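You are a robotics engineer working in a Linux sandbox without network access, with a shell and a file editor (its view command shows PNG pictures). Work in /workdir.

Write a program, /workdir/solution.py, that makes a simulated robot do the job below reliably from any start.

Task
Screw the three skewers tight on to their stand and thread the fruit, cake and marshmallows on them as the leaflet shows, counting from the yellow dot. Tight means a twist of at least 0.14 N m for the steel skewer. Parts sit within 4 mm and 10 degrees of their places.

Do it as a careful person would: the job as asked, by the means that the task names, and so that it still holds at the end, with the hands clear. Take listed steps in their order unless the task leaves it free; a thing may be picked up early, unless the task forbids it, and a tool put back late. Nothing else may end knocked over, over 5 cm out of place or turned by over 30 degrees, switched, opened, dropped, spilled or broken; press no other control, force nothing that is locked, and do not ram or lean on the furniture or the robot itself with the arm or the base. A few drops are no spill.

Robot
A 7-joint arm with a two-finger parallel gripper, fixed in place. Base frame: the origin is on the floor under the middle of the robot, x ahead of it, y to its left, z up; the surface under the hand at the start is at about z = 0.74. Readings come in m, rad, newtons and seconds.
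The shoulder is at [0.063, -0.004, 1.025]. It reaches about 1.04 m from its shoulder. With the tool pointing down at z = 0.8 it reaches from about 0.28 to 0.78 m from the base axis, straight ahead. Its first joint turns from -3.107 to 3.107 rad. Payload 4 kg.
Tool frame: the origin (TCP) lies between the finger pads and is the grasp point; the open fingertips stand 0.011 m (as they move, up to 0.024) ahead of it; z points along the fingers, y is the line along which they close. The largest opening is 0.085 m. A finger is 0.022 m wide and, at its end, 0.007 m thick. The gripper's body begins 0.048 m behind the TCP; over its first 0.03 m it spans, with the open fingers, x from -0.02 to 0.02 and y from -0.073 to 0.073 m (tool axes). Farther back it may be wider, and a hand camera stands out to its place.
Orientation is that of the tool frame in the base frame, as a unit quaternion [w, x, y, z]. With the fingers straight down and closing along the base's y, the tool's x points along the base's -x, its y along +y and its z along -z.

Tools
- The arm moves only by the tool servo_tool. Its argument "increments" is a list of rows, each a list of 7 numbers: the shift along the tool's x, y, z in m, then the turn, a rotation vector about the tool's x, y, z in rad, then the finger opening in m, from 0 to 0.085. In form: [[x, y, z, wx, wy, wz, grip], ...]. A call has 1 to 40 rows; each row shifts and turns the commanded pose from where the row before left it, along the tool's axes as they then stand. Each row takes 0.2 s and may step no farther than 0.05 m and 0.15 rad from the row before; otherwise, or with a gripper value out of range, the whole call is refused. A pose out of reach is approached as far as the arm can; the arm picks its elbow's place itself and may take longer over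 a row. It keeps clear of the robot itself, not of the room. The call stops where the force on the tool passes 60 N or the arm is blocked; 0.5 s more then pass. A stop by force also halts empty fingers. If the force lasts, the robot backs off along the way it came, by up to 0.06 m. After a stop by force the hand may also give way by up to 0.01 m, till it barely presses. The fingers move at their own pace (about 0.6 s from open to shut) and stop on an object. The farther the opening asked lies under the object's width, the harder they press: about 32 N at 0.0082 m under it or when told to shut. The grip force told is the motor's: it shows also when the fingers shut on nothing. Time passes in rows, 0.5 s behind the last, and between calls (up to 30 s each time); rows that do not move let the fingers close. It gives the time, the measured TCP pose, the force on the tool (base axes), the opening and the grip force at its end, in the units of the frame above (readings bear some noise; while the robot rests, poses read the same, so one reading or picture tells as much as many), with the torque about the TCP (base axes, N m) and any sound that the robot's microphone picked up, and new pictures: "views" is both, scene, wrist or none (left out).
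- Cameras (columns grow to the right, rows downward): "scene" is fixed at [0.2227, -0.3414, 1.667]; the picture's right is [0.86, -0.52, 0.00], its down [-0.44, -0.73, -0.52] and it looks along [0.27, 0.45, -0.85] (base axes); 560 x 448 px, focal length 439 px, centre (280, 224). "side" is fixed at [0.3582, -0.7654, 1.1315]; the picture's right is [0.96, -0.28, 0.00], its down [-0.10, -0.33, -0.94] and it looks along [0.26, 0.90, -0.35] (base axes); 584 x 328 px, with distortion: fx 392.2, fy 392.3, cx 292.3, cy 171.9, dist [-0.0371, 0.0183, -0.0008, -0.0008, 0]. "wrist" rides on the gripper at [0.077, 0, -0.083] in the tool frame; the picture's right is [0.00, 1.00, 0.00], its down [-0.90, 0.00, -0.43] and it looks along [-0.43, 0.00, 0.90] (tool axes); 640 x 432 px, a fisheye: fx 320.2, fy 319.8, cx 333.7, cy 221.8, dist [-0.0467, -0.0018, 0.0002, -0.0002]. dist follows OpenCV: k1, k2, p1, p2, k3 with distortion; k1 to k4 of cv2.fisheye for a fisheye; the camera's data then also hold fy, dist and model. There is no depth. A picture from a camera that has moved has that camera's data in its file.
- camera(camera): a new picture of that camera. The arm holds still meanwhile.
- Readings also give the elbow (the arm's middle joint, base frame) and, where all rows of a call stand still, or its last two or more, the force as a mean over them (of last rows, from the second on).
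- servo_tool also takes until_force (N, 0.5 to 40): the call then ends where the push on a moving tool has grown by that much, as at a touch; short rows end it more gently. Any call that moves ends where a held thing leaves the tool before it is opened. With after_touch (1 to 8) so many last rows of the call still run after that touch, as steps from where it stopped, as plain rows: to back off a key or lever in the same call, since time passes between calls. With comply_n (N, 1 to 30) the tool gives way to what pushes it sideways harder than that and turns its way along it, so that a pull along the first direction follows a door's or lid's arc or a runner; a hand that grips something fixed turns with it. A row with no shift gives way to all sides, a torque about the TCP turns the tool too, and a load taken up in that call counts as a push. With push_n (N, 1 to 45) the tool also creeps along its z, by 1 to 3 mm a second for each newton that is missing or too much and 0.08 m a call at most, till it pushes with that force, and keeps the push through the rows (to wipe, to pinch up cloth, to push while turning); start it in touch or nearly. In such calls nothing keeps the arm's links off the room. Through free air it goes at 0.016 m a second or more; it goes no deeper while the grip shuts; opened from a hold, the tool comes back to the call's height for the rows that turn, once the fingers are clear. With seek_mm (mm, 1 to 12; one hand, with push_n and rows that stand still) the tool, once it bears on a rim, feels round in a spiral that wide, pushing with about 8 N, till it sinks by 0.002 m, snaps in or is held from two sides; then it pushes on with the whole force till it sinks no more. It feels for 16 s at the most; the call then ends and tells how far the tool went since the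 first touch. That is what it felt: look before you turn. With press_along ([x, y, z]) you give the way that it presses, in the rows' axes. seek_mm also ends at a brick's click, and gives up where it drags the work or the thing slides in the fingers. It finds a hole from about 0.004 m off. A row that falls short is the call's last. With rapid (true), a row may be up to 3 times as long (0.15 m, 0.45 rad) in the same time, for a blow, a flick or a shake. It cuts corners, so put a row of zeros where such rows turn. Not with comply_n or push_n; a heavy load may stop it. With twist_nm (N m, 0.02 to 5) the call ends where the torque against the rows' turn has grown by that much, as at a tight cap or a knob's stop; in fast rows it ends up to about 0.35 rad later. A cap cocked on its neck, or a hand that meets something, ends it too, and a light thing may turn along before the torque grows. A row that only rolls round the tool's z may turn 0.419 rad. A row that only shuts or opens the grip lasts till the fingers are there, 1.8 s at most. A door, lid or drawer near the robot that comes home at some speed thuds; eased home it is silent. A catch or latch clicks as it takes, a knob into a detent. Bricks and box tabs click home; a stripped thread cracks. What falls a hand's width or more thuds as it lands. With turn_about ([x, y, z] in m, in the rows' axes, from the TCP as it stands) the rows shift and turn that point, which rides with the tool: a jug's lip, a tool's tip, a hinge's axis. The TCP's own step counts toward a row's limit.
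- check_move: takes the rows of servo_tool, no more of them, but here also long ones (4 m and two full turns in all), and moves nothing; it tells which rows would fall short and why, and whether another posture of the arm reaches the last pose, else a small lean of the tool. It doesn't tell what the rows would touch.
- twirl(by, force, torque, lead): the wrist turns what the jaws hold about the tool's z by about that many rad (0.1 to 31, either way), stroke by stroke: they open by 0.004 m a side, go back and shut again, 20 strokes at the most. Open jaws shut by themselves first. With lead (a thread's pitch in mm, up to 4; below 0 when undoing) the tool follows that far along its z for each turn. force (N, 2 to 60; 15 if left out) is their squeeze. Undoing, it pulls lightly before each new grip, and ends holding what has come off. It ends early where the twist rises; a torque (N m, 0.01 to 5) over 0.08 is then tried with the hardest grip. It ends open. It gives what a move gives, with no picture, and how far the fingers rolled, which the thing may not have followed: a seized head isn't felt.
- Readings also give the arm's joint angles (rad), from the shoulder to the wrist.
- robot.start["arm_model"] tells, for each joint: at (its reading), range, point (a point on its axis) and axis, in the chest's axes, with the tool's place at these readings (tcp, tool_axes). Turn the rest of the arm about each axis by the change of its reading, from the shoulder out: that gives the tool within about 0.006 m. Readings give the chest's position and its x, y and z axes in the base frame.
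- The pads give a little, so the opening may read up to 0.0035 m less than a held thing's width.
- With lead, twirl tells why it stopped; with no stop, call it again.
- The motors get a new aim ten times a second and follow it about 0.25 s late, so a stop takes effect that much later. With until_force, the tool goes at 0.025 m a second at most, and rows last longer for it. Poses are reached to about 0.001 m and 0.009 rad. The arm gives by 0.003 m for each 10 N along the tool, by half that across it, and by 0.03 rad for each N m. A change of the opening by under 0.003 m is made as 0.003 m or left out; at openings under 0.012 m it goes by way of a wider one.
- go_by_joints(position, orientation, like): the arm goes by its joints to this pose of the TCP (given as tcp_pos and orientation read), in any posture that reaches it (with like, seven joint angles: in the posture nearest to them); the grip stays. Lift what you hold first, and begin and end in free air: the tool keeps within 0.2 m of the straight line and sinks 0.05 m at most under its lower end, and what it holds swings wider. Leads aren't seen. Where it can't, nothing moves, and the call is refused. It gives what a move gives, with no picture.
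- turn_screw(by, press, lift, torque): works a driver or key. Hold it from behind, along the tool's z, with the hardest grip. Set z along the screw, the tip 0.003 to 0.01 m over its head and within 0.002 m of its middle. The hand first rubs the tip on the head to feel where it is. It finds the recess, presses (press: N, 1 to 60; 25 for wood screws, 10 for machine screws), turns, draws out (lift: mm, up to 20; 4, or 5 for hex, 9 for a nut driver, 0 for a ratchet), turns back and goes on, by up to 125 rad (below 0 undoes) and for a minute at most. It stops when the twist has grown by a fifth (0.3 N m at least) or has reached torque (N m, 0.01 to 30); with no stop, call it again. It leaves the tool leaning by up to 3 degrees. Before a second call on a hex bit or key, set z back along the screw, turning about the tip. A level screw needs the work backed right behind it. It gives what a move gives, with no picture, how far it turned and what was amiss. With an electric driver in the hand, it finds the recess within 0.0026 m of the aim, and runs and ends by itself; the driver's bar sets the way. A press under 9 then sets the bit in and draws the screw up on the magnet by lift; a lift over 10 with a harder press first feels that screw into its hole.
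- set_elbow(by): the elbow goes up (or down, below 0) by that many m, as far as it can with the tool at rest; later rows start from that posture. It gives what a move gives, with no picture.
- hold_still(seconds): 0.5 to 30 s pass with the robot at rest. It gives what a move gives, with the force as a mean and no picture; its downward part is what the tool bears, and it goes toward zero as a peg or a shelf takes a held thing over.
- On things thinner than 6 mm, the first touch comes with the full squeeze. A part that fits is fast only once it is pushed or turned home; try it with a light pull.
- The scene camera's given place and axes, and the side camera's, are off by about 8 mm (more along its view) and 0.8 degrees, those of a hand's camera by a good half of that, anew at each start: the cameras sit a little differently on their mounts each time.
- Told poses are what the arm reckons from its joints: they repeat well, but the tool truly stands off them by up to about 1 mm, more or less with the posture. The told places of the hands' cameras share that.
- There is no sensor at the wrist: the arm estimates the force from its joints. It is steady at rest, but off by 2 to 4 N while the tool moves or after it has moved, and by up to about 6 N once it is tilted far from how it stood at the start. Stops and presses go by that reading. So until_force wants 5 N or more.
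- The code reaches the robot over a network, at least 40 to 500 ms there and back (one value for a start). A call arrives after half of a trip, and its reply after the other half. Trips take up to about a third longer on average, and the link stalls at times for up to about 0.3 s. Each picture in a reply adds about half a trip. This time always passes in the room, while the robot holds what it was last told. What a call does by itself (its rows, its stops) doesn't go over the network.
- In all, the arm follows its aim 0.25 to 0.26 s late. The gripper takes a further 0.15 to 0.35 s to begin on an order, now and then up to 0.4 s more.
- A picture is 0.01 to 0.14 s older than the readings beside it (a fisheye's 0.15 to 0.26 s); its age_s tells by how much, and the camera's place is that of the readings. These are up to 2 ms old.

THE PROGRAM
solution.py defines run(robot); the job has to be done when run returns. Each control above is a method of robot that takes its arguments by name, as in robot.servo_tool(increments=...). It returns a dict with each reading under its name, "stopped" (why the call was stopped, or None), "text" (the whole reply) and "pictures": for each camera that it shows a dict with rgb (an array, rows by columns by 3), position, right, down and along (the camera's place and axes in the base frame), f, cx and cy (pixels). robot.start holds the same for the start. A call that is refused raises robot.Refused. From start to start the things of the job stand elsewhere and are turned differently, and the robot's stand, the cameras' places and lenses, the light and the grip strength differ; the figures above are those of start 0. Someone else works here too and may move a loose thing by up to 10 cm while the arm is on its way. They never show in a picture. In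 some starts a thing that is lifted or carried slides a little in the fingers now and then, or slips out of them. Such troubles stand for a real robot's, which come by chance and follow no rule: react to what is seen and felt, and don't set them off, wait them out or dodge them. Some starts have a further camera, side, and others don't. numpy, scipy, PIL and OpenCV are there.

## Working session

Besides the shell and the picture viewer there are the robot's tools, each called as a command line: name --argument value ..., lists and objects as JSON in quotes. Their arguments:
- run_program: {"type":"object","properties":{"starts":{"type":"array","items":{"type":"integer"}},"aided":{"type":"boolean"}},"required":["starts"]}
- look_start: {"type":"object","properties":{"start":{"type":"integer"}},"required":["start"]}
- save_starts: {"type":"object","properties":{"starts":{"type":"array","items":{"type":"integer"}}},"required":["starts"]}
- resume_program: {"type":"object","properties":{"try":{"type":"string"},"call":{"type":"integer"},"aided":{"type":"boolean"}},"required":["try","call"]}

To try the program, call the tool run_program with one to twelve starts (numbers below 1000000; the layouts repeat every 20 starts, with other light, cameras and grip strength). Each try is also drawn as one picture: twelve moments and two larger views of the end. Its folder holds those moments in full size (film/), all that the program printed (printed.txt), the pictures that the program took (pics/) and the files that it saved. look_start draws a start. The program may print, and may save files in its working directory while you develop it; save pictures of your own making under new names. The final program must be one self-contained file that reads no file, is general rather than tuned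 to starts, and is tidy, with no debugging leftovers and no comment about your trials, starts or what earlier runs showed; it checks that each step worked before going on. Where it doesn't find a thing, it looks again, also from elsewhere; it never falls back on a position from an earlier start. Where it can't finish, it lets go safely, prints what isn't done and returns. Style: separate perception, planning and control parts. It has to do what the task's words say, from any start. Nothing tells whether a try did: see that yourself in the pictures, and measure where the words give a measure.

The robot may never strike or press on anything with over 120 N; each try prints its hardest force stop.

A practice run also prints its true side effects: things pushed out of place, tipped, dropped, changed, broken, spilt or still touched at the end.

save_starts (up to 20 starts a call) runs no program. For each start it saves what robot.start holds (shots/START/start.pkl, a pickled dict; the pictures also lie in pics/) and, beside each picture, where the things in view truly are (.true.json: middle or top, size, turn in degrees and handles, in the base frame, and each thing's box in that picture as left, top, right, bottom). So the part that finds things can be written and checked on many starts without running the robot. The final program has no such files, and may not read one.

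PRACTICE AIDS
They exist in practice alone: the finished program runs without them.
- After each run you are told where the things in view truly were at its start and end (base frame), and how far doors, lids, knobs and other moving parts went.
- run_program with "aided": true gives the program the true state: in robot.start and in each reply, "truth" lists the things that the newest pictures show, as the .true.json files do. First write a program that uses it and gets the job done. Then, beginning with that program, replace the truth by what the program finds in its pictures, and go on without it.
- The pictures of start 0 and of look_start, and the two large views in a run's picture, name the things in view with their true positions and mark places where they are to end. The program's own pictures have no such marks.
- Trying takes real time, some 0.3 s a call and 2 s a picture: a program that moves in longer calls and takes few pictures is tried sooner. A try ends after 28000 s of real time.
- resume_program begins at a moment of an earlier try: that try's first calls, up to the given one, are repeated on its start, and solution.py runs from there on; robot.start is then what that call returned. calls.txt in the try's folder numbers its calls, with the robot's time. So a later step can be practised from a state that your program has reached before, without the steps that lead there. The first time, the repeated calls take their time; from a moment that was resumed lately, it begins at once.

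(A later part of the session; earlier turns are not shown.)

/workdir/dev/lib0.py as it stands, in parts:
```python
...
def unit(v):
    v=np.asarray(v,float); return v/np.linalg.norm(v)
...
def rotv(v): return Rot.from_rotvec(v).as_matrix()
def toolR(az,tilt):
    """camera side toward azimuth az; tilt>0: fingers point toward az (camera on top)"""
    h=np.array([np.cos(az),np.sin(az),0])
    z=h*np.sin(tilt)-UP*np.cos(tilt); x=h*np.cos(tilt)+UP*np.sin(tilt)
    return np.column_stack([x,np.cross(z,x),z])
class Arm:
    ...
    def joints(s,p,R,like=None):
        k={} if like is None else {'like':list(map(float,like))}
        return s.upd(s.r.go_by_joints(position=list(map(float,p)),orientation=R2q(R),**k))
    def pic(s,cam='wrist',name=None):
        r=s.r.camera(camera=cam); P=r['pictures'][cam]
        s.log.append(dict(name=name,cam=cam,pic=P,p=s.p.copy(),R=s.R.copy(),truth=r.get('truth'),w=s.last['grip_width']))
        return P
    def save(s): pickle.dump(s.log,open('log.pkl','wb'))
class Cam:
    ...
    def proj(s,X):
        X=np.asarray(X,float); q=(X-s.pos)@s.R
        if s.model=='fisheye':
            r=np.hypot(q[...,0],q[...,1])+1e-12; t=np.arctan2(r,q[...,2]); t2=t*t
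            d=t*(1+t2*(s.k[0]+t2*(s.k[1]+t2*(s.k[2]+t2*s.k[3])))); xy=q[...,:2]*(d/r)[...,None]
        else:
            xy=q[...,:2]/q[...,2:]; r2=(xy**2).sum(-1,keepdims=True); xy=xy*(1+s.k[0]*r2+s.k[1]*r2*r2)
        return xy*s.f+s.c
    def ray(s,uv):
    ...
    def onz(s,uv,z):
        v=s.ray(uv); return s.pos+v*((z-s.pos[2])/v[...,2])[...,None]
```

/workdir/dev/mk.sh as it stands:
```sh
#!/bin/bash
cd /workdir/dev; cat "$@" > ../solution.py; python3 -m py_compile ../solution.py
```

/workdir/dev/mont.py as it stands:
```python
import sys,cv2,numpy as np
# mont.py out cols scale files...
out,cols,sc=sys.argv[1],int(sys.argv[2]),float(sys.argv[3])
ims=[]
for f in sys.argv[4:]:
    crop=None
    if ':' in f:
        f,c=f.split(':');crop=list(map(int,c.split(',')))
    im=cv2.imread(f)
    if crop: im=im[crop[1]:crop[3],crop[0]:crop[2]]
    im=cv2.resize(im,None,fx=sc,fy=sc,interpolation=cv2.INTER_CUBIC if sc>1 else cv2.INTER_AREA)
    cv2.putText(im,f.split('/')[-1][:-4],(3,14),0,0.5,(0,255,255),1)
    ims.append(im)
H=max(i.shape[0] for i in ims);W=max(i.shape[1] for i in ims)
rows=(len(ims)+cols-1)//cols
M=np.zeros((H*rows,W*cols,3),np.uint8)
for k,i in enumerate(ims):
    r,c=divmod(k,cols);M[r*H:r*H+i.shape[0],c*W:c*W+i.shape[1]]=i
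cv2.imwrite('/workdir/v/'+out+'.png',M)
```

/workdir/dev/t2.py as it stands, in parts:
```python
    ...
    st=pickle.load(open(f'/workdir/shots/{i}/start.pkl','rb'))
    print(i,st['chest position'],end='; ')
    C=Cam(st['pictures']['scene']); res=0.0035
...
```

View /workdir/v/a.png

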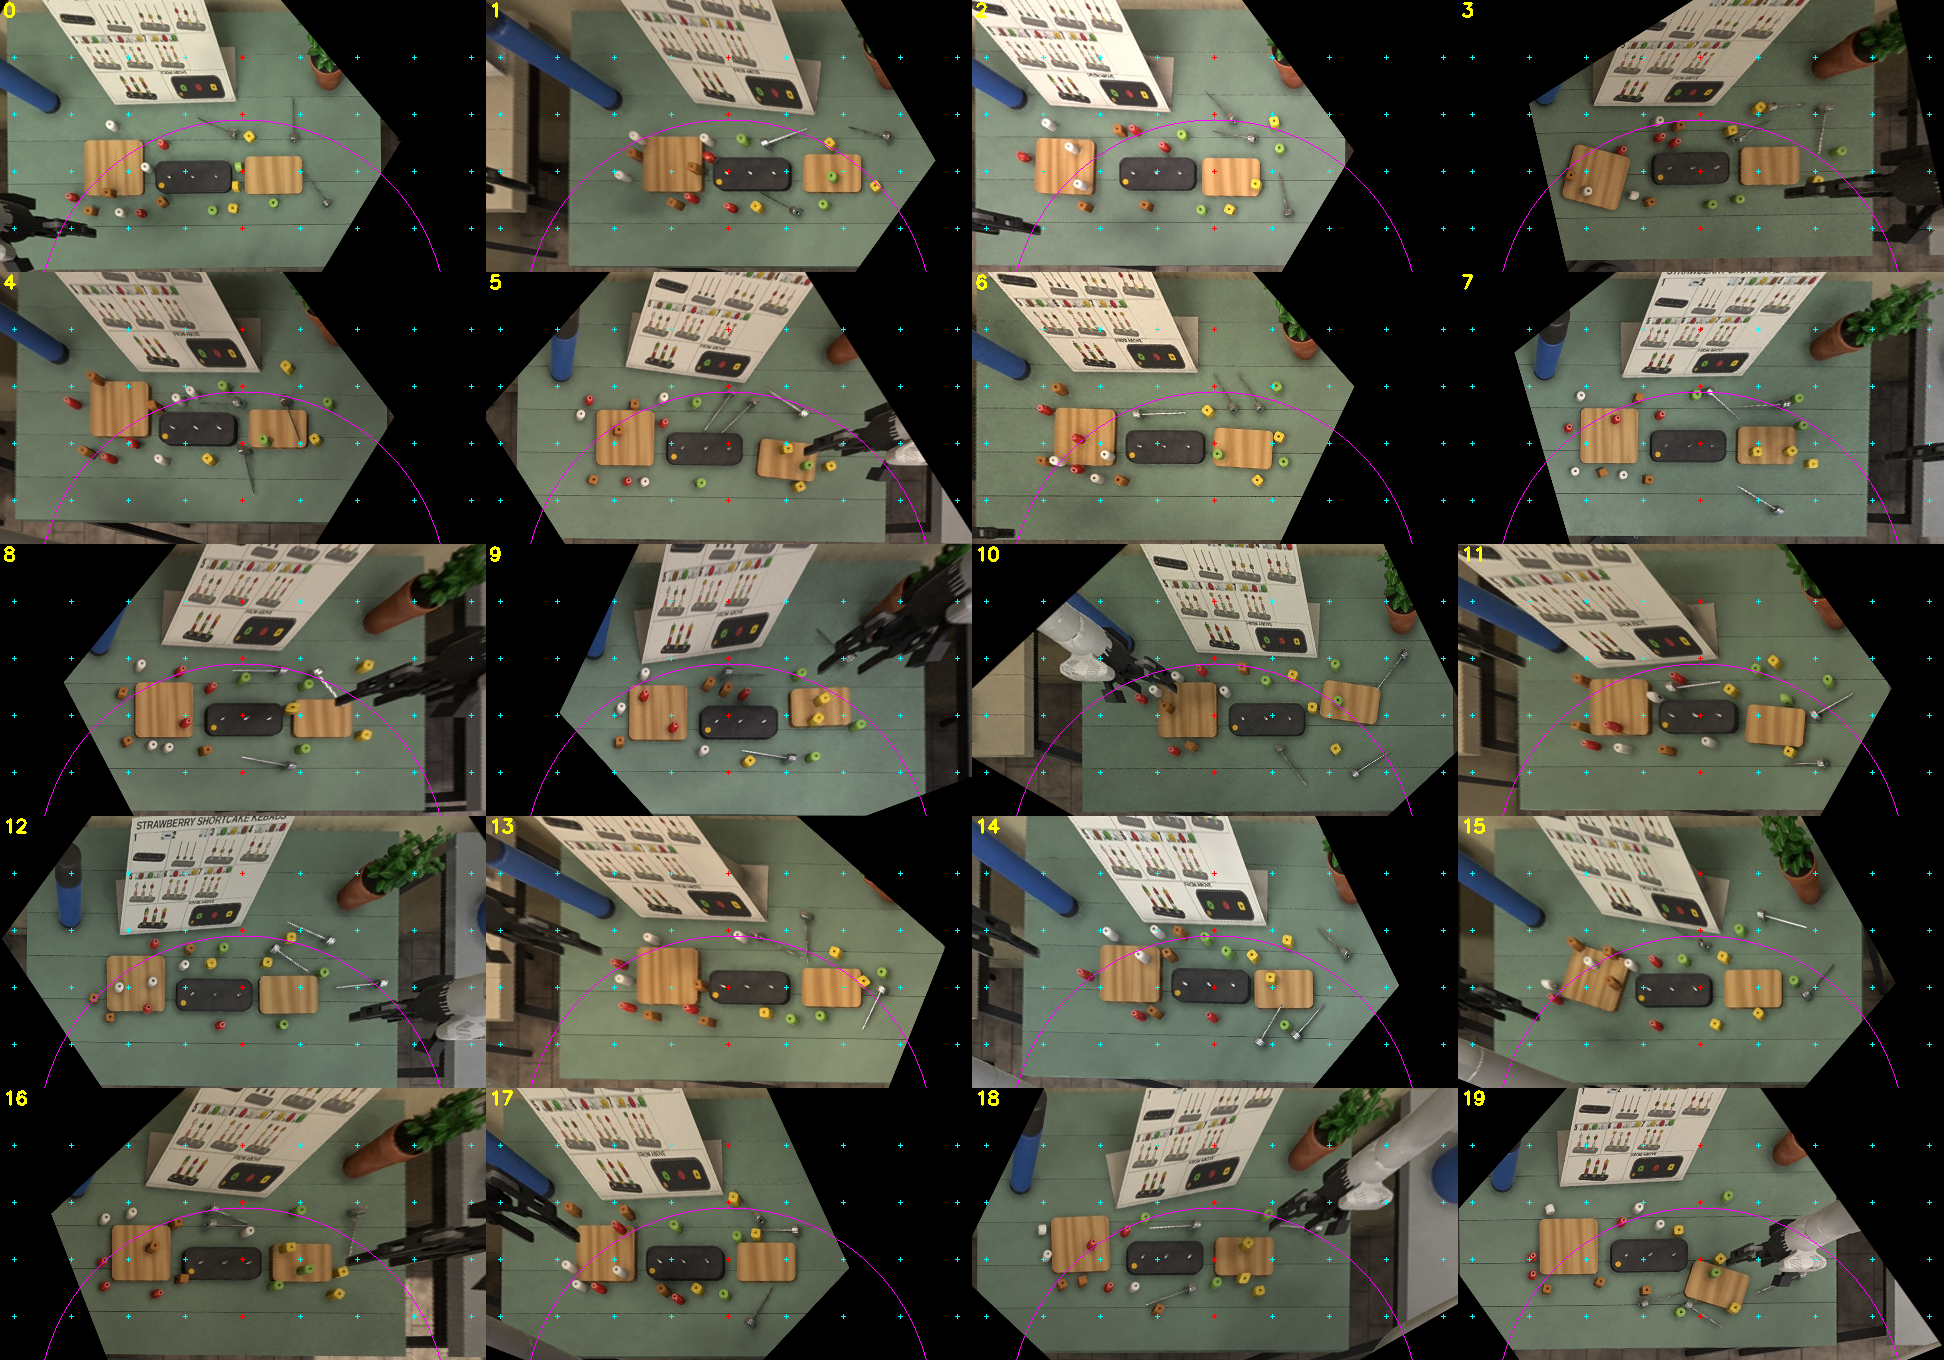

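```bash
cd /workdir/dev
cat > lib1.py <<'EOF'
def rot_z(a):
    a=np.asarray(a,float); c,s,o=np.cos(a),np.sin(a),np.zeros_like(a)
    return np.stack([c,-s,o,s,c,o,o,o,o+1],-1).reshape(a.shape+(3,3))
def rot_y(a):
    a=np.asarray(a,float); c,s,o=np.cos(a),np.sin(a),np.zeros_like(a)
    return np.stack([c,o,s,o,o+1,o,-s,o,c],-1).reshape(a.shape+(3,3))
def wrap(a): return (a+np.pi)%(2*np.pi)-np.pi
class Kin:
    SW=np.array([0,0.3,-0.3,0.6,-0.6])
    def __init__(s,start):
        m=start['arm_model']; ch=np.array(start['chest axes'])
        s.at=np.array(m['at']); s.lim=np.array(m['range'])
        s.pts=np.array(start['chest position'])+np.array([*m['point'],m['tcp']])@ch
        s.ax=np.array(m['axis'])@ch; s.ax/=np.linalg.norm(s.ax,axis=1,keepdims=True); s.tool=(np.array(m['tool_axes'])@ch).T
        P,R=s.fk(np.zeros((1,7))); P=P[0]; s.R0=R[0]
        s.S=np.array([P[0,0],P[0,1],P[1,2]]); s.L1=P[3,2]-P[1,2]; s.L2=P[5,2]-P[3,2]; s.L3=P[7,2]-P[5,2]; s.b=P[5,1]-P[0,1]; s.P0=P
    def fk(s,q):
        R=np.tile(np.eye(3),(len(q),1,1)); P=[np.tile(s.pts[0],(len(q),1))]
        for j in range(7):
            R=R@Rot.from_rotvec((q[:,j]-s.at[j])[:,None]*s.ax[j]).as_matrix()
            P.append(P[-1]+R@(s.pts[j+1]-s.pts[j]))
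        return np.stack(P,1),R@s.tool
    def ik(s,p,R):
        p=np.asarray(p,float)[...,None,:]; R=R[...,None,:,:]
        d=p-s.L3*R[...,2]-s.S
        c4=((d*d).sum(-1)-s.b**2-s.L1**2-s.L2**2)/(2*s.L1*s.L2)
        q4=np.arccos(np.clip(c4,-1,1))+0*s.SW; q3=s.SW+0*q4
        a=s.L2*np.sin(q4); vx=a*np.cos(q3)+s.b*np.sin(q3); vy=-a*np.sin(q3)+s.b*np.cos(q3); vz=s.L1+s.L2*np.cos(q4)
        q2=np.arccos(np.clip(d[...,2]/np.hypot(vx,vz),-1,1))-np.arctan2(vx,vz)
        q1=wrap(np.arctan2(d[...,1],d[...,0])-np.arctan2(vy,vx*np.cos(q2)+vz*np.sin(q2)))
        W=np.swapaxes(rot_z(q1)@rot_y(q2)@rot_z(-q3)@rot_y(q4),-1,-2)@R@s.R0.T
        q5=-np.arctan2(W[...,1,2],W[...,0,2]); q6=np.arccos(np.clip(W[...,2,2],-1,1)); q7=-np.arctan2(W[...,2,1],-W[...,2,0])
        q=np.concatenate([np.stack([q1,q2,q3,q4,q5,q6,q7],-1),np.stack([q1,q2,q3,q4,wrap(q5+np.pi),-q6,wrap(q7+np.pi)],-1)],-2)
        slack=np.minimum(q-s.lim[:,0],s.lim[:,1]-q).min(-1)
        return q,slack
def go(A,K,p,R):
    q,sl=K.ik(p,R); q0=np.array(A.last['joint angles'])
    cost=np.abs(q[:,2])*2+0.3*(q[:,4]**2+q[:,6]**2)+10*np.maximum(0,0.3-sl)+0.1*np.abs(q-q0).sum(1)
    k=np.argmin(cost); r=A.joints(p,R,q[k])
    print('go',np.round(p,3),'like',np.round(q[k],2),'got',np.round(r['joint angles'],2),r['t'],r['tcp_pos'],r['stopped'])
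    return r
def camR(az,lean=0):
    "tool orientation whose camera looks straight down (+lean toward az)"
    return toolR(az,np.radians(25.5)+lean)
CAMP=np.array([0.077,0,-0.083])
EOF
cat > t3.py <<'EOF'
exec(open('lib0.py').read());exec(open('lib1.py').read())
st=pickle.load(open('/workdir/shots/0/start.pkl','rb'));K=Kin(st)
print(K.P0.round(4),K.R0.round(3),K.L1,K.L2,K.L3,K.b)
for p,R in [([0.59,0.14,0.8],toolR(0,0.7)),([0.75,0.05,0.8],toolR(0.5,0.7)),([0.45,-0.4,0.95],toolR(1.57,0))]:
    q,sl=K.ik(p,R);P,RR=K.fk(q);print(q.round(2)[[0,3,5]],sl.round(2),np.abs(P[:,7]-p).max(1).round(4),np.abs(RR-R).max())
EOF
python3 t3.py
cat > e4.py <<'EOF'
def run(robot):
    A=Arm(robot);K=Kin(robot.start)
    c=np.array([0.583,0.17,0.752])
    for az,lean,h,dx,dy in [(0,0,.30,0,0),(0,0,.18,-0.02,0.05),(1.57,0,.2,0.0,0.0),(-1.57,0,.2,0,0.05),(0.8,0.5,.2,-0.08,-0.03),(-0.8,0.5,.2,-0.08,0.12),(0,0.8,.16,-0.14,0.0),(0,-0.5,.2,0.08,0.05),(2.4,0.2,.2,0.04,0.02),(-2.2,0.2,.2,0.04,0.08)]:
        R=camR(az,lean); go(A,K,c+[dx,dy,h]-R@CAMP,R); A.pic()
    k=np.array([0.745,0.01,0.752])
    for az,lean,h,dx,dy in [(0,0,.18,-0.02,0.05),(0,0.5,.15,-0.1,0.0),(1.2,0.5,.15,-0.03,-0.09)]:
        R=camR(az,lean); go(A,K,k+[dx,dy,h]-R@CAMP,R); A.pic()
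    A.save()
EOF
./mk.sh lib0.py lib1.py e4.py
```

```text
[[ 6.0100e-02 -2.0000e-04  8.9630e-01]
 [ 6.0100e-02 -5.6000e-03  1.0247e+00]
 [ 6.0100e-02 -1.1900e-02  1.2350e+00]
 [ 6.0100e-02 -5.6000e-03  1.4455e+00]
 [ 6.0100e-02  7.0000e-04  1.6539e+00]
 [ 6.0100e-02  9.0000e-04  1.7598e+00]
 [ 6.0100e-02  1.1000e-03  1.9273e+00]
 [ 6.0000e-02  1.1000e-03  2.0693e+00]] [[-1.  0. -0.]
 [-0. -1.  0.]
 [-0.  0.  1.]] 0.4207608167543524 0.3143573155161121 0.3094999269924843 0.0011290821549208028
[[ 0.4   0.72  0.    2.16  2.56  0.47 -2.92]
 [ 0.82  0.81  0.6   2.16 -2.89  0.39  2.35]
 [ 0.4   0.72  0.    2.16 -0.59 -0.47  0.22]] [0.14 0.13 0.37 0.16 0.37 0.37 0.37 0.37 0.37 0.37] [0.0006 0.0025 0.0025 0.0048 0.0048 0.0002 0.0024 0.0025 0.0049 0.005 ] 0.0002148577215909036
[[-0.09  0.89  0.    1.6  -1.48  0.37  1.95]
 [ 0.26  0.98  0.6   1.6  -1.74  0.76  1.92]
 [-0.09  0.89  0.    1.6   1.66 -0.37 -1.19]] [0.93 0.93 0.93 0.93 0.93 0.93 0.93 0.93 0.93 0.08] [0.0003 0.0025 0.003  0.0051 0.0055 0.0003 0.0029 0.0025 0.0057 0.0054] 0.00014679195746654874
[[-0.8   0.66  0.    1.22  0.    1.26  2.37]
 [-0.5   0.72  0.6   1.22 -0.4   1.31  2.65]
 [-0.8   0.66  0.    1.22 -3.14 -1.26 -0.77]] [ 0.68  0.55  0.77  0.41  0.73 -0.09  0.11  0.11  0.31  0.31] [0.0002 0.0021 0.0022 0.0043 0.0044 0.0004 0.0023 0.0023 0.0044 0.0043] 0.00012370093025260596
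```

run_program --starts '[0]' --aided true

```text
start 0: the program crashed; ended at 81 s after 19 calls; force stops 0; side effects: none; picture: runs/007_start0/film.png
truly, at the start (base frame, m): cake cube middle [0.469, 0.501, 0.753], turned -101.0 degrees; cored strawberry middle [0.461, 0.331, 0.754], turned 178.0 degrees; marshmallow middle [0.762, 0.425, 0.753], turned -11.0 degrees; pineapple chunk middle [0.722, -0.044, 0.75], turned -49.0 degrees; melon round middle [0.617, -0.008, 0.755], turned 3.0 degrees; pineapple chunk middle [0.475, 0.015, 0.75], turned 82.0 degrees; cake cube middle [0.498, 0.257, 0.753], turned 128.0 degrees; melon round middle [0.468, 0.084, 0.751], turned -33.0 degrees; marshmallow middle [0.617, 0.308, 0.753], turned 176.0 degrees; cored strawberry middle [0.518, 0.564, 0.754], turned 80.0 degrees; melon round middle [0.491, -0.125, 0.751], turned 60.0 degrees; marshmallow middle [0.463, 0.397, 0.753], turned 141.0 degrees; cake cube middle [0.527, 0.428, 0.765], turned -4.0 degrees; cored strawberry middle [0.698, 0.253, 0.754], turned -166.0 degrees; pineapple chunk middle [0.549, 0.002, 0.755], turned 180.0 degrees; steel skewer middle [0.762, 0.072, 0.749], turned -8.0 degrees
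truly, at the end (base frame, m): cake cube middle [0.469, 0.501, 0.753], turned -101.0 degrees; cored strawberry middle [0.461, 0.331, 0.754], turned 178.0 degrees; marshmallow middle [0.762, 0.425, 0.753], turned -11.0 degrees; pineapple chunk middle [0.722, -0.044, 0.75], turned -49.0 degrees; melon round middle [0.617, -0.008, 0.755], turned 3.0 degrees; pineapple chunk middle [0.475, 0.015, 0.75], turned 82.0 degrees; cake cube middle [0.498, 0.257, 0.753], turned 128.0 degrees; melon round middle [0.468, 0.084, 0.751], turned -33.0 degrees; marshmallow middle [0.617, 0.308, 0.753], turned 176.0 degrees; cored strawberry middle [0.518, 0.564, 0.754], turned 80.0 degrees; melon round middle [0.491, -0.125, 0.751], turned 60.0 degrees; marshmallow middle [0.463, 0.397, 0.753], turned 141.0 degrees; cake cube middle [0.527, 0.428, 0.765], turned -4.0 degrees; cored strawberry middle [0.698, 0.253, 0.754], turned -166.0 degrees; pineapple chunk middle [0.549, 0.002, 0.755], turned 180.0 degrees; steel skewer middle [0.762, 0.072, 0.749], turned -8.0 degrees
go [0.549 0.17  0.944] like [ 0.44  0.36  0.    1.88  0.38  0.52 -0.74] got [ 0.46  0.36  0.02  1.88  0.37  0.52 -0.72] 9.8 [0.5494, 0.1701, 0.9443] None
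go [0.529 0.22  0.824] like [ 0.79  0.62  0.3   1.99  0.36  0.18 -0.92] got [ 0.79  0.61  0.3   2.    0.38  0.19 -0.93] 12.4 [0.5285, 0.2202, 0.8239] None
go [0.583 0.136 0.844] like [ 0.    0.75  0.    1.54 -0.57  0.93  1.93] got [-0.02  0.76 -0.04  1.54 -0.54  0.92  1.91] 22.2 [0.5834, 0.1363, 0.8438] None
go [0.583 0.254 0.844] like [ 0.64  1.03  0.    0.94  0.36  1.46 -2.3 ] got [ 0.63  1.02 -0.02  0.94  0.37  1.46 -2.3 ] 36.0 [0.5829, 0.2533, 0.8443] None
go [0.518 0.156 0.841] like [-0.09  0.74  0.    2.4   0.89 -0.94 -0.01] got [-0.11  0.74 -0.03  2.4   0.89 -0.93  0.01] 45.1 [0.5182, 0.1559, 0.8414] None
go [0.518 0.274 0.841] like [ 1.01  0.95  0.    1.53 -2.15 -1.22  0.69] got [ 0.99  0.95 -0.04  1.53 -2.13 -1.24  0.67] 55.7 [0.5187, 0.2739, 0.8409] None
go [0.497 0.17  0.812] like [ 0.86  1.2   0.    2.51 -0.81 -1.63 -0.42] got [ 0.87  1.21  0.01  2.51 -0.81 -1.63 -0.44] 61.2 [0.4966, 0.1703, 0.8125] None
go [0.582 0.22  0.873] like [ 0.39  0.79  0.    1.23 -0.02  1.17 -0.38] got [ 0.4   0.79  0.03  1.24 -0.04  1.16 -0.36] 70.8 [0.5817, 0.2192, 0.873] None
go [0.632 0.182 0.839] like [ 0.08  1.28  0.    0.49 -0.47  1.82  2.31] got [ 0.06  1.28 -0.07  0.48 -0.41  1.82  2.28] 80.2 [0.6319, 0.1821, 0.8397] None
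Traceback (most recent call last):
  File "solution.py", line 119, in run
    R=camR(az,lean); go(A,K,c+[dx,dy,h]-R@CAMP,R); A.pic()
                     ~~^^^^^^^^^^^^^^^^^^^^^^^^^^
  File "solution.py", line 108, in go
    k=np.argmin(cost); r=A.joints(p,R,q[k])
                         ~~~~~~~~^^^^^^^^^^
  File "solution.py", line 38, in joints
    return s.upd(s.r.go_by_joints(position=list(map(float,p)),orientation=R2q(R),**k))
                 ~~~~~~~~~~~~~~~~^^^^^^^^^^^^^^^^^^^^^^^^^^^^^^^^^^^^^^^^^^^^^^^^^^^^
Refused: it found no way there; nothing moved
```

```bash
cd /workdir/runs/007_start0/pics; ls *wrist.png | tr '\n' ' '; python3 /workdir/dev/mont.py a 3 1 $(ls *wrist.png | tail -9)
```

```text
000_wrist.png 003_wrist.png 005_wrist.png 008_wrist.png 011_wrist.png 014_wrist.png 017_wrist.png 020_wrist.png 023_wrist.png 026_wrist.png 
```

View /workdir/v/a.png

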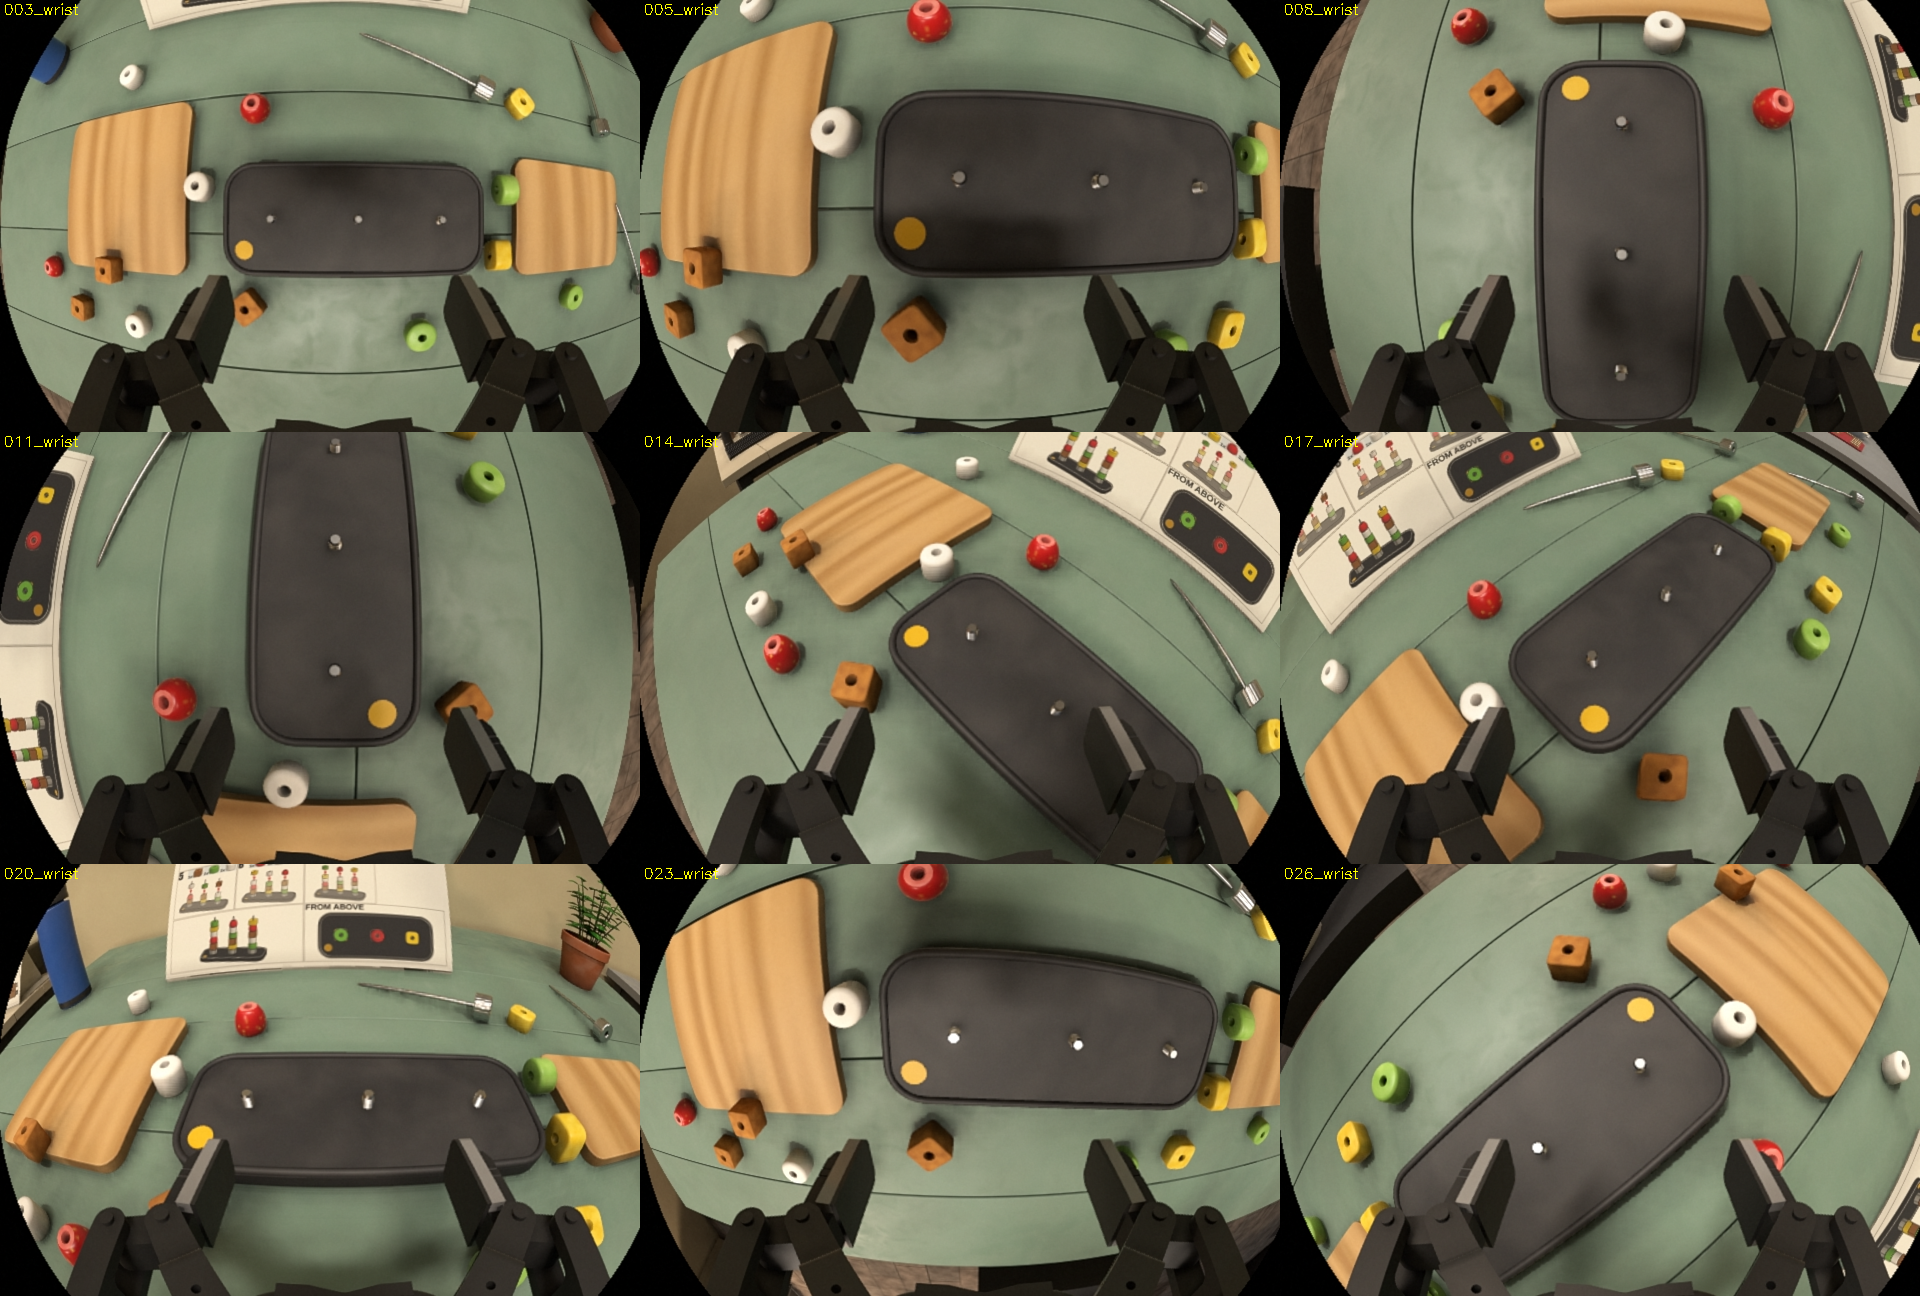

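```bash
cd /workdir/dev && cat >> lib0.py <<'EOF'
def loadpic(f):
    P=json.load(open(f[:-4]+'.json')); P['rgb']=cv2.imread(f)[:,:,::-1].copy(); return P
EOF
cat > t4.py <<'EOF'
exec(open('lib0.py').read())
import glob,copy
from scipy.optimize import least_squares
F=sorted(glob.glob('../runs/007_start0/pics/*wrist.png'))[1:]
C=[Cam(loadpic(f)) for f in F]
print(json.load(open(F[0][:-4]+'.json')))
def dot(c):
    im=c.rgb.astype(float); u=c.proj([0.55,0.255,0.752]); x0,y0=int(u[0])-30,int(u[1])-30
    p=im[y0:y0+60,x0:x0+60]; s=p[...,0]+p[...,1]-2*p[...,2]
    n,l=cv2.connectedComponents((s>0.5*s[25:35,25:35].max()).astype(np.uint8)); k=np.bincount(l[25:35,25:35].ravel())[1:].argmax()+1
    m=cv2.dilate((l==k).astype(np.uint8),np.ones((5,5)))>0; w=np.clip((s/np.median(s[l==k])-0.2)/0.6,0,1)*m
    yy,xx=np.mgrid[:60,:60]; return np.array([(w*xx).sum()/w.sum()+x0,(w*yy).sum()/w.sum()+y0]),w.sum()
D=[dot(c) for c in C];print(D)
def corr(c,x):
    d=copy.copy(c); d.pos=c.pos+c.R@x[:3]; d.R=c.R@rotv(x[3:6]); return d
use=[0,1,2,3,4,5,7,8]
def res(x): return np.concatenate([corr(C[i],x).proj(x[6:9])-D[i][0] for i in use]+[x[:3]/0.005*0.3,x[3:6]/0.008*0.3])
o=least_squares(res,np.r_[np.zeros(6),0.55,0.255,0.752],x_scale=0.01);print(o.x.round(4),o.fun.round(2)); print(np.sqrt(np.diag(np.linalg.inv(o.jac.T@o.jac))).round(4)*0.3)
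xd=o.x
sift=cv2.SIFT_create(contrastThreshold=0.015)
KP=[]
for c in C:
    m=np.full(c.rgb.shape[:2],255,np.uint8); m[270:,:245]=0; m[270:,435:]=0; m[410:]=0
    m[np.hypot(*(np.mgrid[:432,:640]-np.array([216,320])[:,None,None]))>305]=0
    k,d=sift.detectAndCompute(cv2.cvtColor(c.rgb,cv2.COLOR_RGB2GRAY),m); KP.append((np.array([a.pt for a in k]),d))
M=[]
for i in range(len(C)):
    for j in range(i):
        mm=cv2.BFMatcher().knnMatch(KP[i][1],KP[j][1],2); g=[a for a,b in mm if a.distance<0.7*b.distance]
        if g:M.append((i,j,KP[i][0][[a.queryIdx for a in g]],KP[j][0][[a.trainIdx for a in g]]))
def res2(x):
    c=[corr(a,x) for a in C];out=[]
    for i,j,a,b in M:
        n=np.cross(c[i].ray(a),unit(c[i].pos-c[j].pos));n/=np.linalg.norm(n,axis=1,keepdims=True); out.append((n*c[j].ray(b)).sum(1)*320)
    return np.concatenate(out)
o=least_squares(res2,np.zeros(6),x_scale=0.01,loss='cauchy',f_scale=2);o=least_squares(res2,o.x,x_scale=0.01,loss='cauchy',f_scale=.7);print(o.x.round(4),len(o.fun),(abs(o.fun)<1).sum(),np.median(abs(o.fun)))
np.save('cal0.npy',xd[:6])
out=[]
for c in C:
    c=corr(c,xd); y,x=np.meshgrid(np.arange(0.31,0.03,-0.0005),np.arange(0.66,0.51,-0.0005))
    uv=c.proj(np.stack([x,y,0*x+xd[8]],-1)).astype(np.float32); im=cv2.remap(c.rgb[:,:,::-1],uv[...,0],uv[...,1],cv2.INTER_CUBIC)
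    for v in np.arange(0.52,0.66,0.02):
        for w in np.arange(0.04,0.31,0.02): im[int(round((0.66-v)/0.0005)),int(round((0.31-w)/0.0005))]=(255,255,0)
    out.append(im)
cv2.imwrite('../v/a.png',np.vstack([np.hstack(out[k:k+3]) for k in (0,3,6)]))
EOF
python3 t4.py
```

```text
{'position': [0.5823, 0.1698, 1.0521], 'right': [0.0045, -1.0, 0.0022], 'down': [-1.0, -0.0045, -0.0018], 'along': [0.0018, -0.0021, -1.0], 'f': 320.2, 'cx': 333.7, 'cy': 221.8, 'fy': 319.8, 'dist': [-0.0467, -0.0018, 0.0002, -0.0002], 'model': 'fisheye', 'age_s': 0.174}
[(array([243.65193286, 249.64592452]), np.float64(272.47399527186764)), (array([269.58460937, 232.89662492]), np.float64(809.3504273504274)), (array([295.0666    ,  87.62288126]), np.float64(519.1509009009009)), (array([381.94275823, 281.46860798]), np.float64(640.9327610872675)), (array([275.7089032 , 203.84434324]), np.float64(415.43181818181824)), (array([314.0360788 , 286.47785954]), np.float64(610.9486404833837)), (array([199.40342157, 272.34464677]), np.float64(432.92953929539294)), (array([273.39240478, 208.07479   ]), np.float64(499.7960618846694)), (array([331.68096951, 139.59486552]), np.float64(3484.9333333333334))]
[-4.200e-03 -7.000e-04  5.800e-03 -1.680e-02  1.720e-02  2.680e-02
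  5.559e-01  2.573e-01  7.478e-01] [-2.05 -2.28 -1.25 -2.22 -4.44 -1.85 -2.93 -5.09 -1.82  3.04 -1.53  2.15
  6.46  5.51  7.45  0.77 -0.25 -0.04  0.35 -0.63  0.65  1.  ]
[0.00054 0.00063 0.00099 0.00273 0.00243 0.00381 0.00024 0.0003  0.0003 ]
[-0.0018  0.0008 -0.0018  0.0008 -0.0031 -0.0062] 1391 492 3.4125469283866927
```

View /workdir/v/a.png

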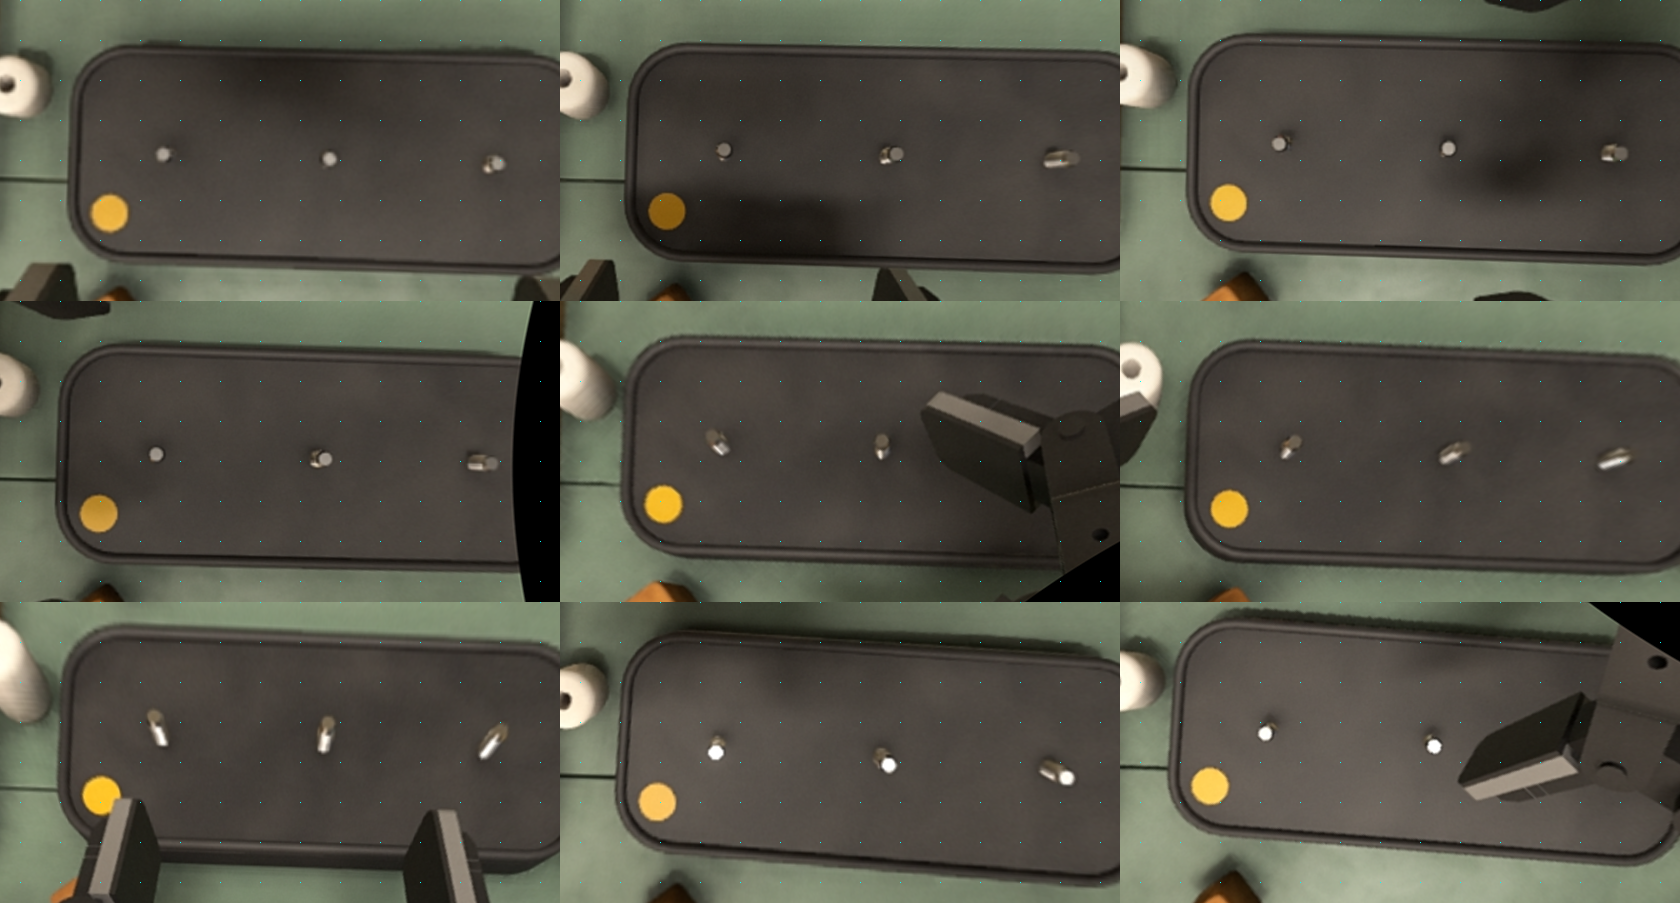

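```bash
cd /workdir/dev && sed -i 's/u=c.proj(\[0.55,0.255,0.752\])/u=c.proj([0.553,0.255,0.752])/; s/0.5\*s\[25:35,25:35\].max()/0.5*s[15:45,15:45].max()/; s/l\[25:35,25:35\]/l[15:45,15:45]/' t4.py && python3 t4.py | tail -n +2
```

```text
[(array([243.65193286, 249.64592452]), np.float64(272.4739952718676)), (array([269.58460937, 232.89662492]), np.float64(809.3504273504274)), (array([295.0666    ,  87.62288126]), np.float64(519.150900900901)), (array([381.94275823, 281.46860798]), np.float64(640.9327610872675)), (array([275.7089032 , 203.84434324]), np.float64(415.43181818181813)), (array([314.0360788 , 286.47785954]), np.float64(610.9486404833837)), (array([199.40342157, 272.34464677]), np.float64(432.92953929539294)), (array([273.38591564, 208.05957139]), np.float64(490.20341207349077)), (array([356.60983302, 145.02816156]), np.float64(365.58244365361804))]
[-0.0163 -0.0056 -0.0195 -0.0341  0.0448  0.1156  0.5601  0.2692  0.7436] [-0.81 -2.08 -0.53 -3.57  1.6   0.76 -1.56 -0.84  2.86 -1.01 -0.17  5.73
  2.31  3.81 -3.5  -2.74 -0.98 -0.33 -1.17 -1.28  1.68  4.34]
[0.00069 0.00078 0.00126 0.003   0.00264 0.00405 0.0003  0.00039 0.00036]
[-0.0018  0.0008 -0.0018  0.0008 -0.0031 -0.0062] 1391 492 3.4125469283866927
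```

View /workdir/v/a.png

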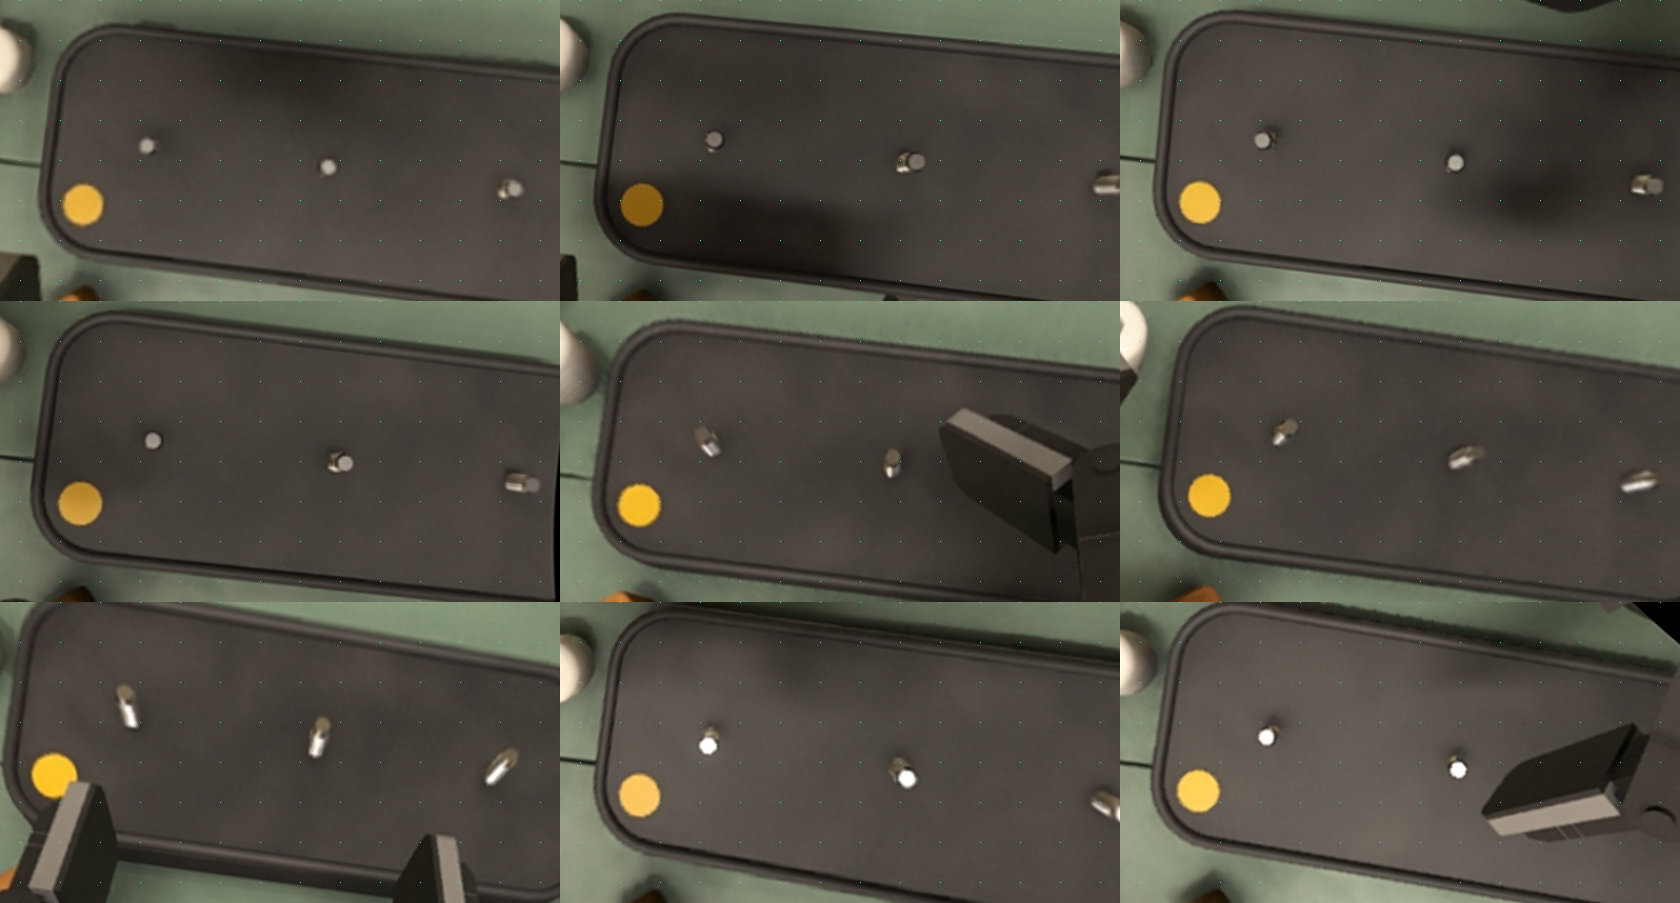

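```bash
cd /workdir/dev && python3 - <<'EOF'
s=open('t4.py').read()
s=s.replace("def dot(c):\n    im=c.rgb.astype(float); u=c.proj([0.553,0.255,0.752]);","def dot(c,u=None):\n    im=c.rgb.astype(float); u=c.proj([0.553,0.255,0.752]) if u is None else u;")
s=s.replace("D=[dot(c) for c in C];print(D)","D=[dot(c,dot(c)[0]) for c in C];print([d[0].round(1) for d in D]);print([c.onz(d[0],0.752).round(4) for c,d in zip(C,D)])")
open('t4.py','w').write(s)
EOF
python3 t4.py | tail -n +2
```

```text
[array([243.7, 249.6]), array([269.6, 232.9]), array([295.1,  87.6]), array([381.9, 281.5]), array([275.7, 203.8]), array([314. , 286.5]), array([199.4, 272.3]), array([273.4, 208.1]), array([360.1, 145.1])]
[array([0.5554, 0.2563, 0.752 ]), array([0.5559, 0.2557, 0.752 ]), array([0.5569, 0.2593, 0.752 ]), array([0.5521, 0.2573, 0.752 ]), array([0.5582, 0.259 , 0.752 ]), array([0.5549, 0.2543, 0.752 ]), array([0.5592, 0.2583, 0.752 ]), array([0.5649, 0.2615, 0.752 ]), array([0.5655, 0.2669, 0.752 ])]
[-0.018  -0.0063 -0.0234 -0.0364  0.0477  0.1269  0.5608  0.271   0.743 ] [-0.57 -2.13 -0.54 -3.75  2.46  0.93 -1.25 -0.28  3.4  -1.7   0.06  6.21
  1.76  3.65 -5.11 -2.89 -1.08 -0.38 -1.41 -1.36  1.79  4.76]
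[0.00069 0.00081 0.00132 0.00303 0.00264 0.00408 0.0003  0.00039 0.00036]
[-0.0018  0.0008 -0.0018  0.0008 -0.0031 -0.0062] 1391 492 3.4125469283866927
```

```bash
cd /workdir/dev && sed -i 's/use=\[0,1,2,3,4,5,7,8\]/use=[0,1,2,3,4,5]/; s/np.arange(0.31,0.03,-0.0005)/np.arange(0.33,0.0,-0.0006)/; s/np.arange(0.66,0.51,-0.0005)/np.arange(0.66,0.47,-0.0006)/; s/(0.66-v)\/0.0005/(0.66-v)\/0.0006/; s/(0.31-w)\/0.0005/(0.33-w)\/0.0006/' t4.py && python3 t4.py | tail -n +4
```

```text
[-0.0029  0.0017 -0.0027  0.003   0.0027 -0.      0.5547  0.258   0.7557] [ 0.05  0.13 -0.03  0.26  0.12 -0.15 -0.06 -0.27  0.13 -0.06 -0.19  0.07
 -0.18  0.1  -0.16  0.11  0.1  -0.  ]
[0.00069 0.00066 0.00141 0.00294 0.00282 0.00537 0.00033 0.00051 0.00045]
[-0.0018  0.0008 -0.0018  0.0008 -0.0031 -0.0062] 1391 492 3.4125469283866927
```

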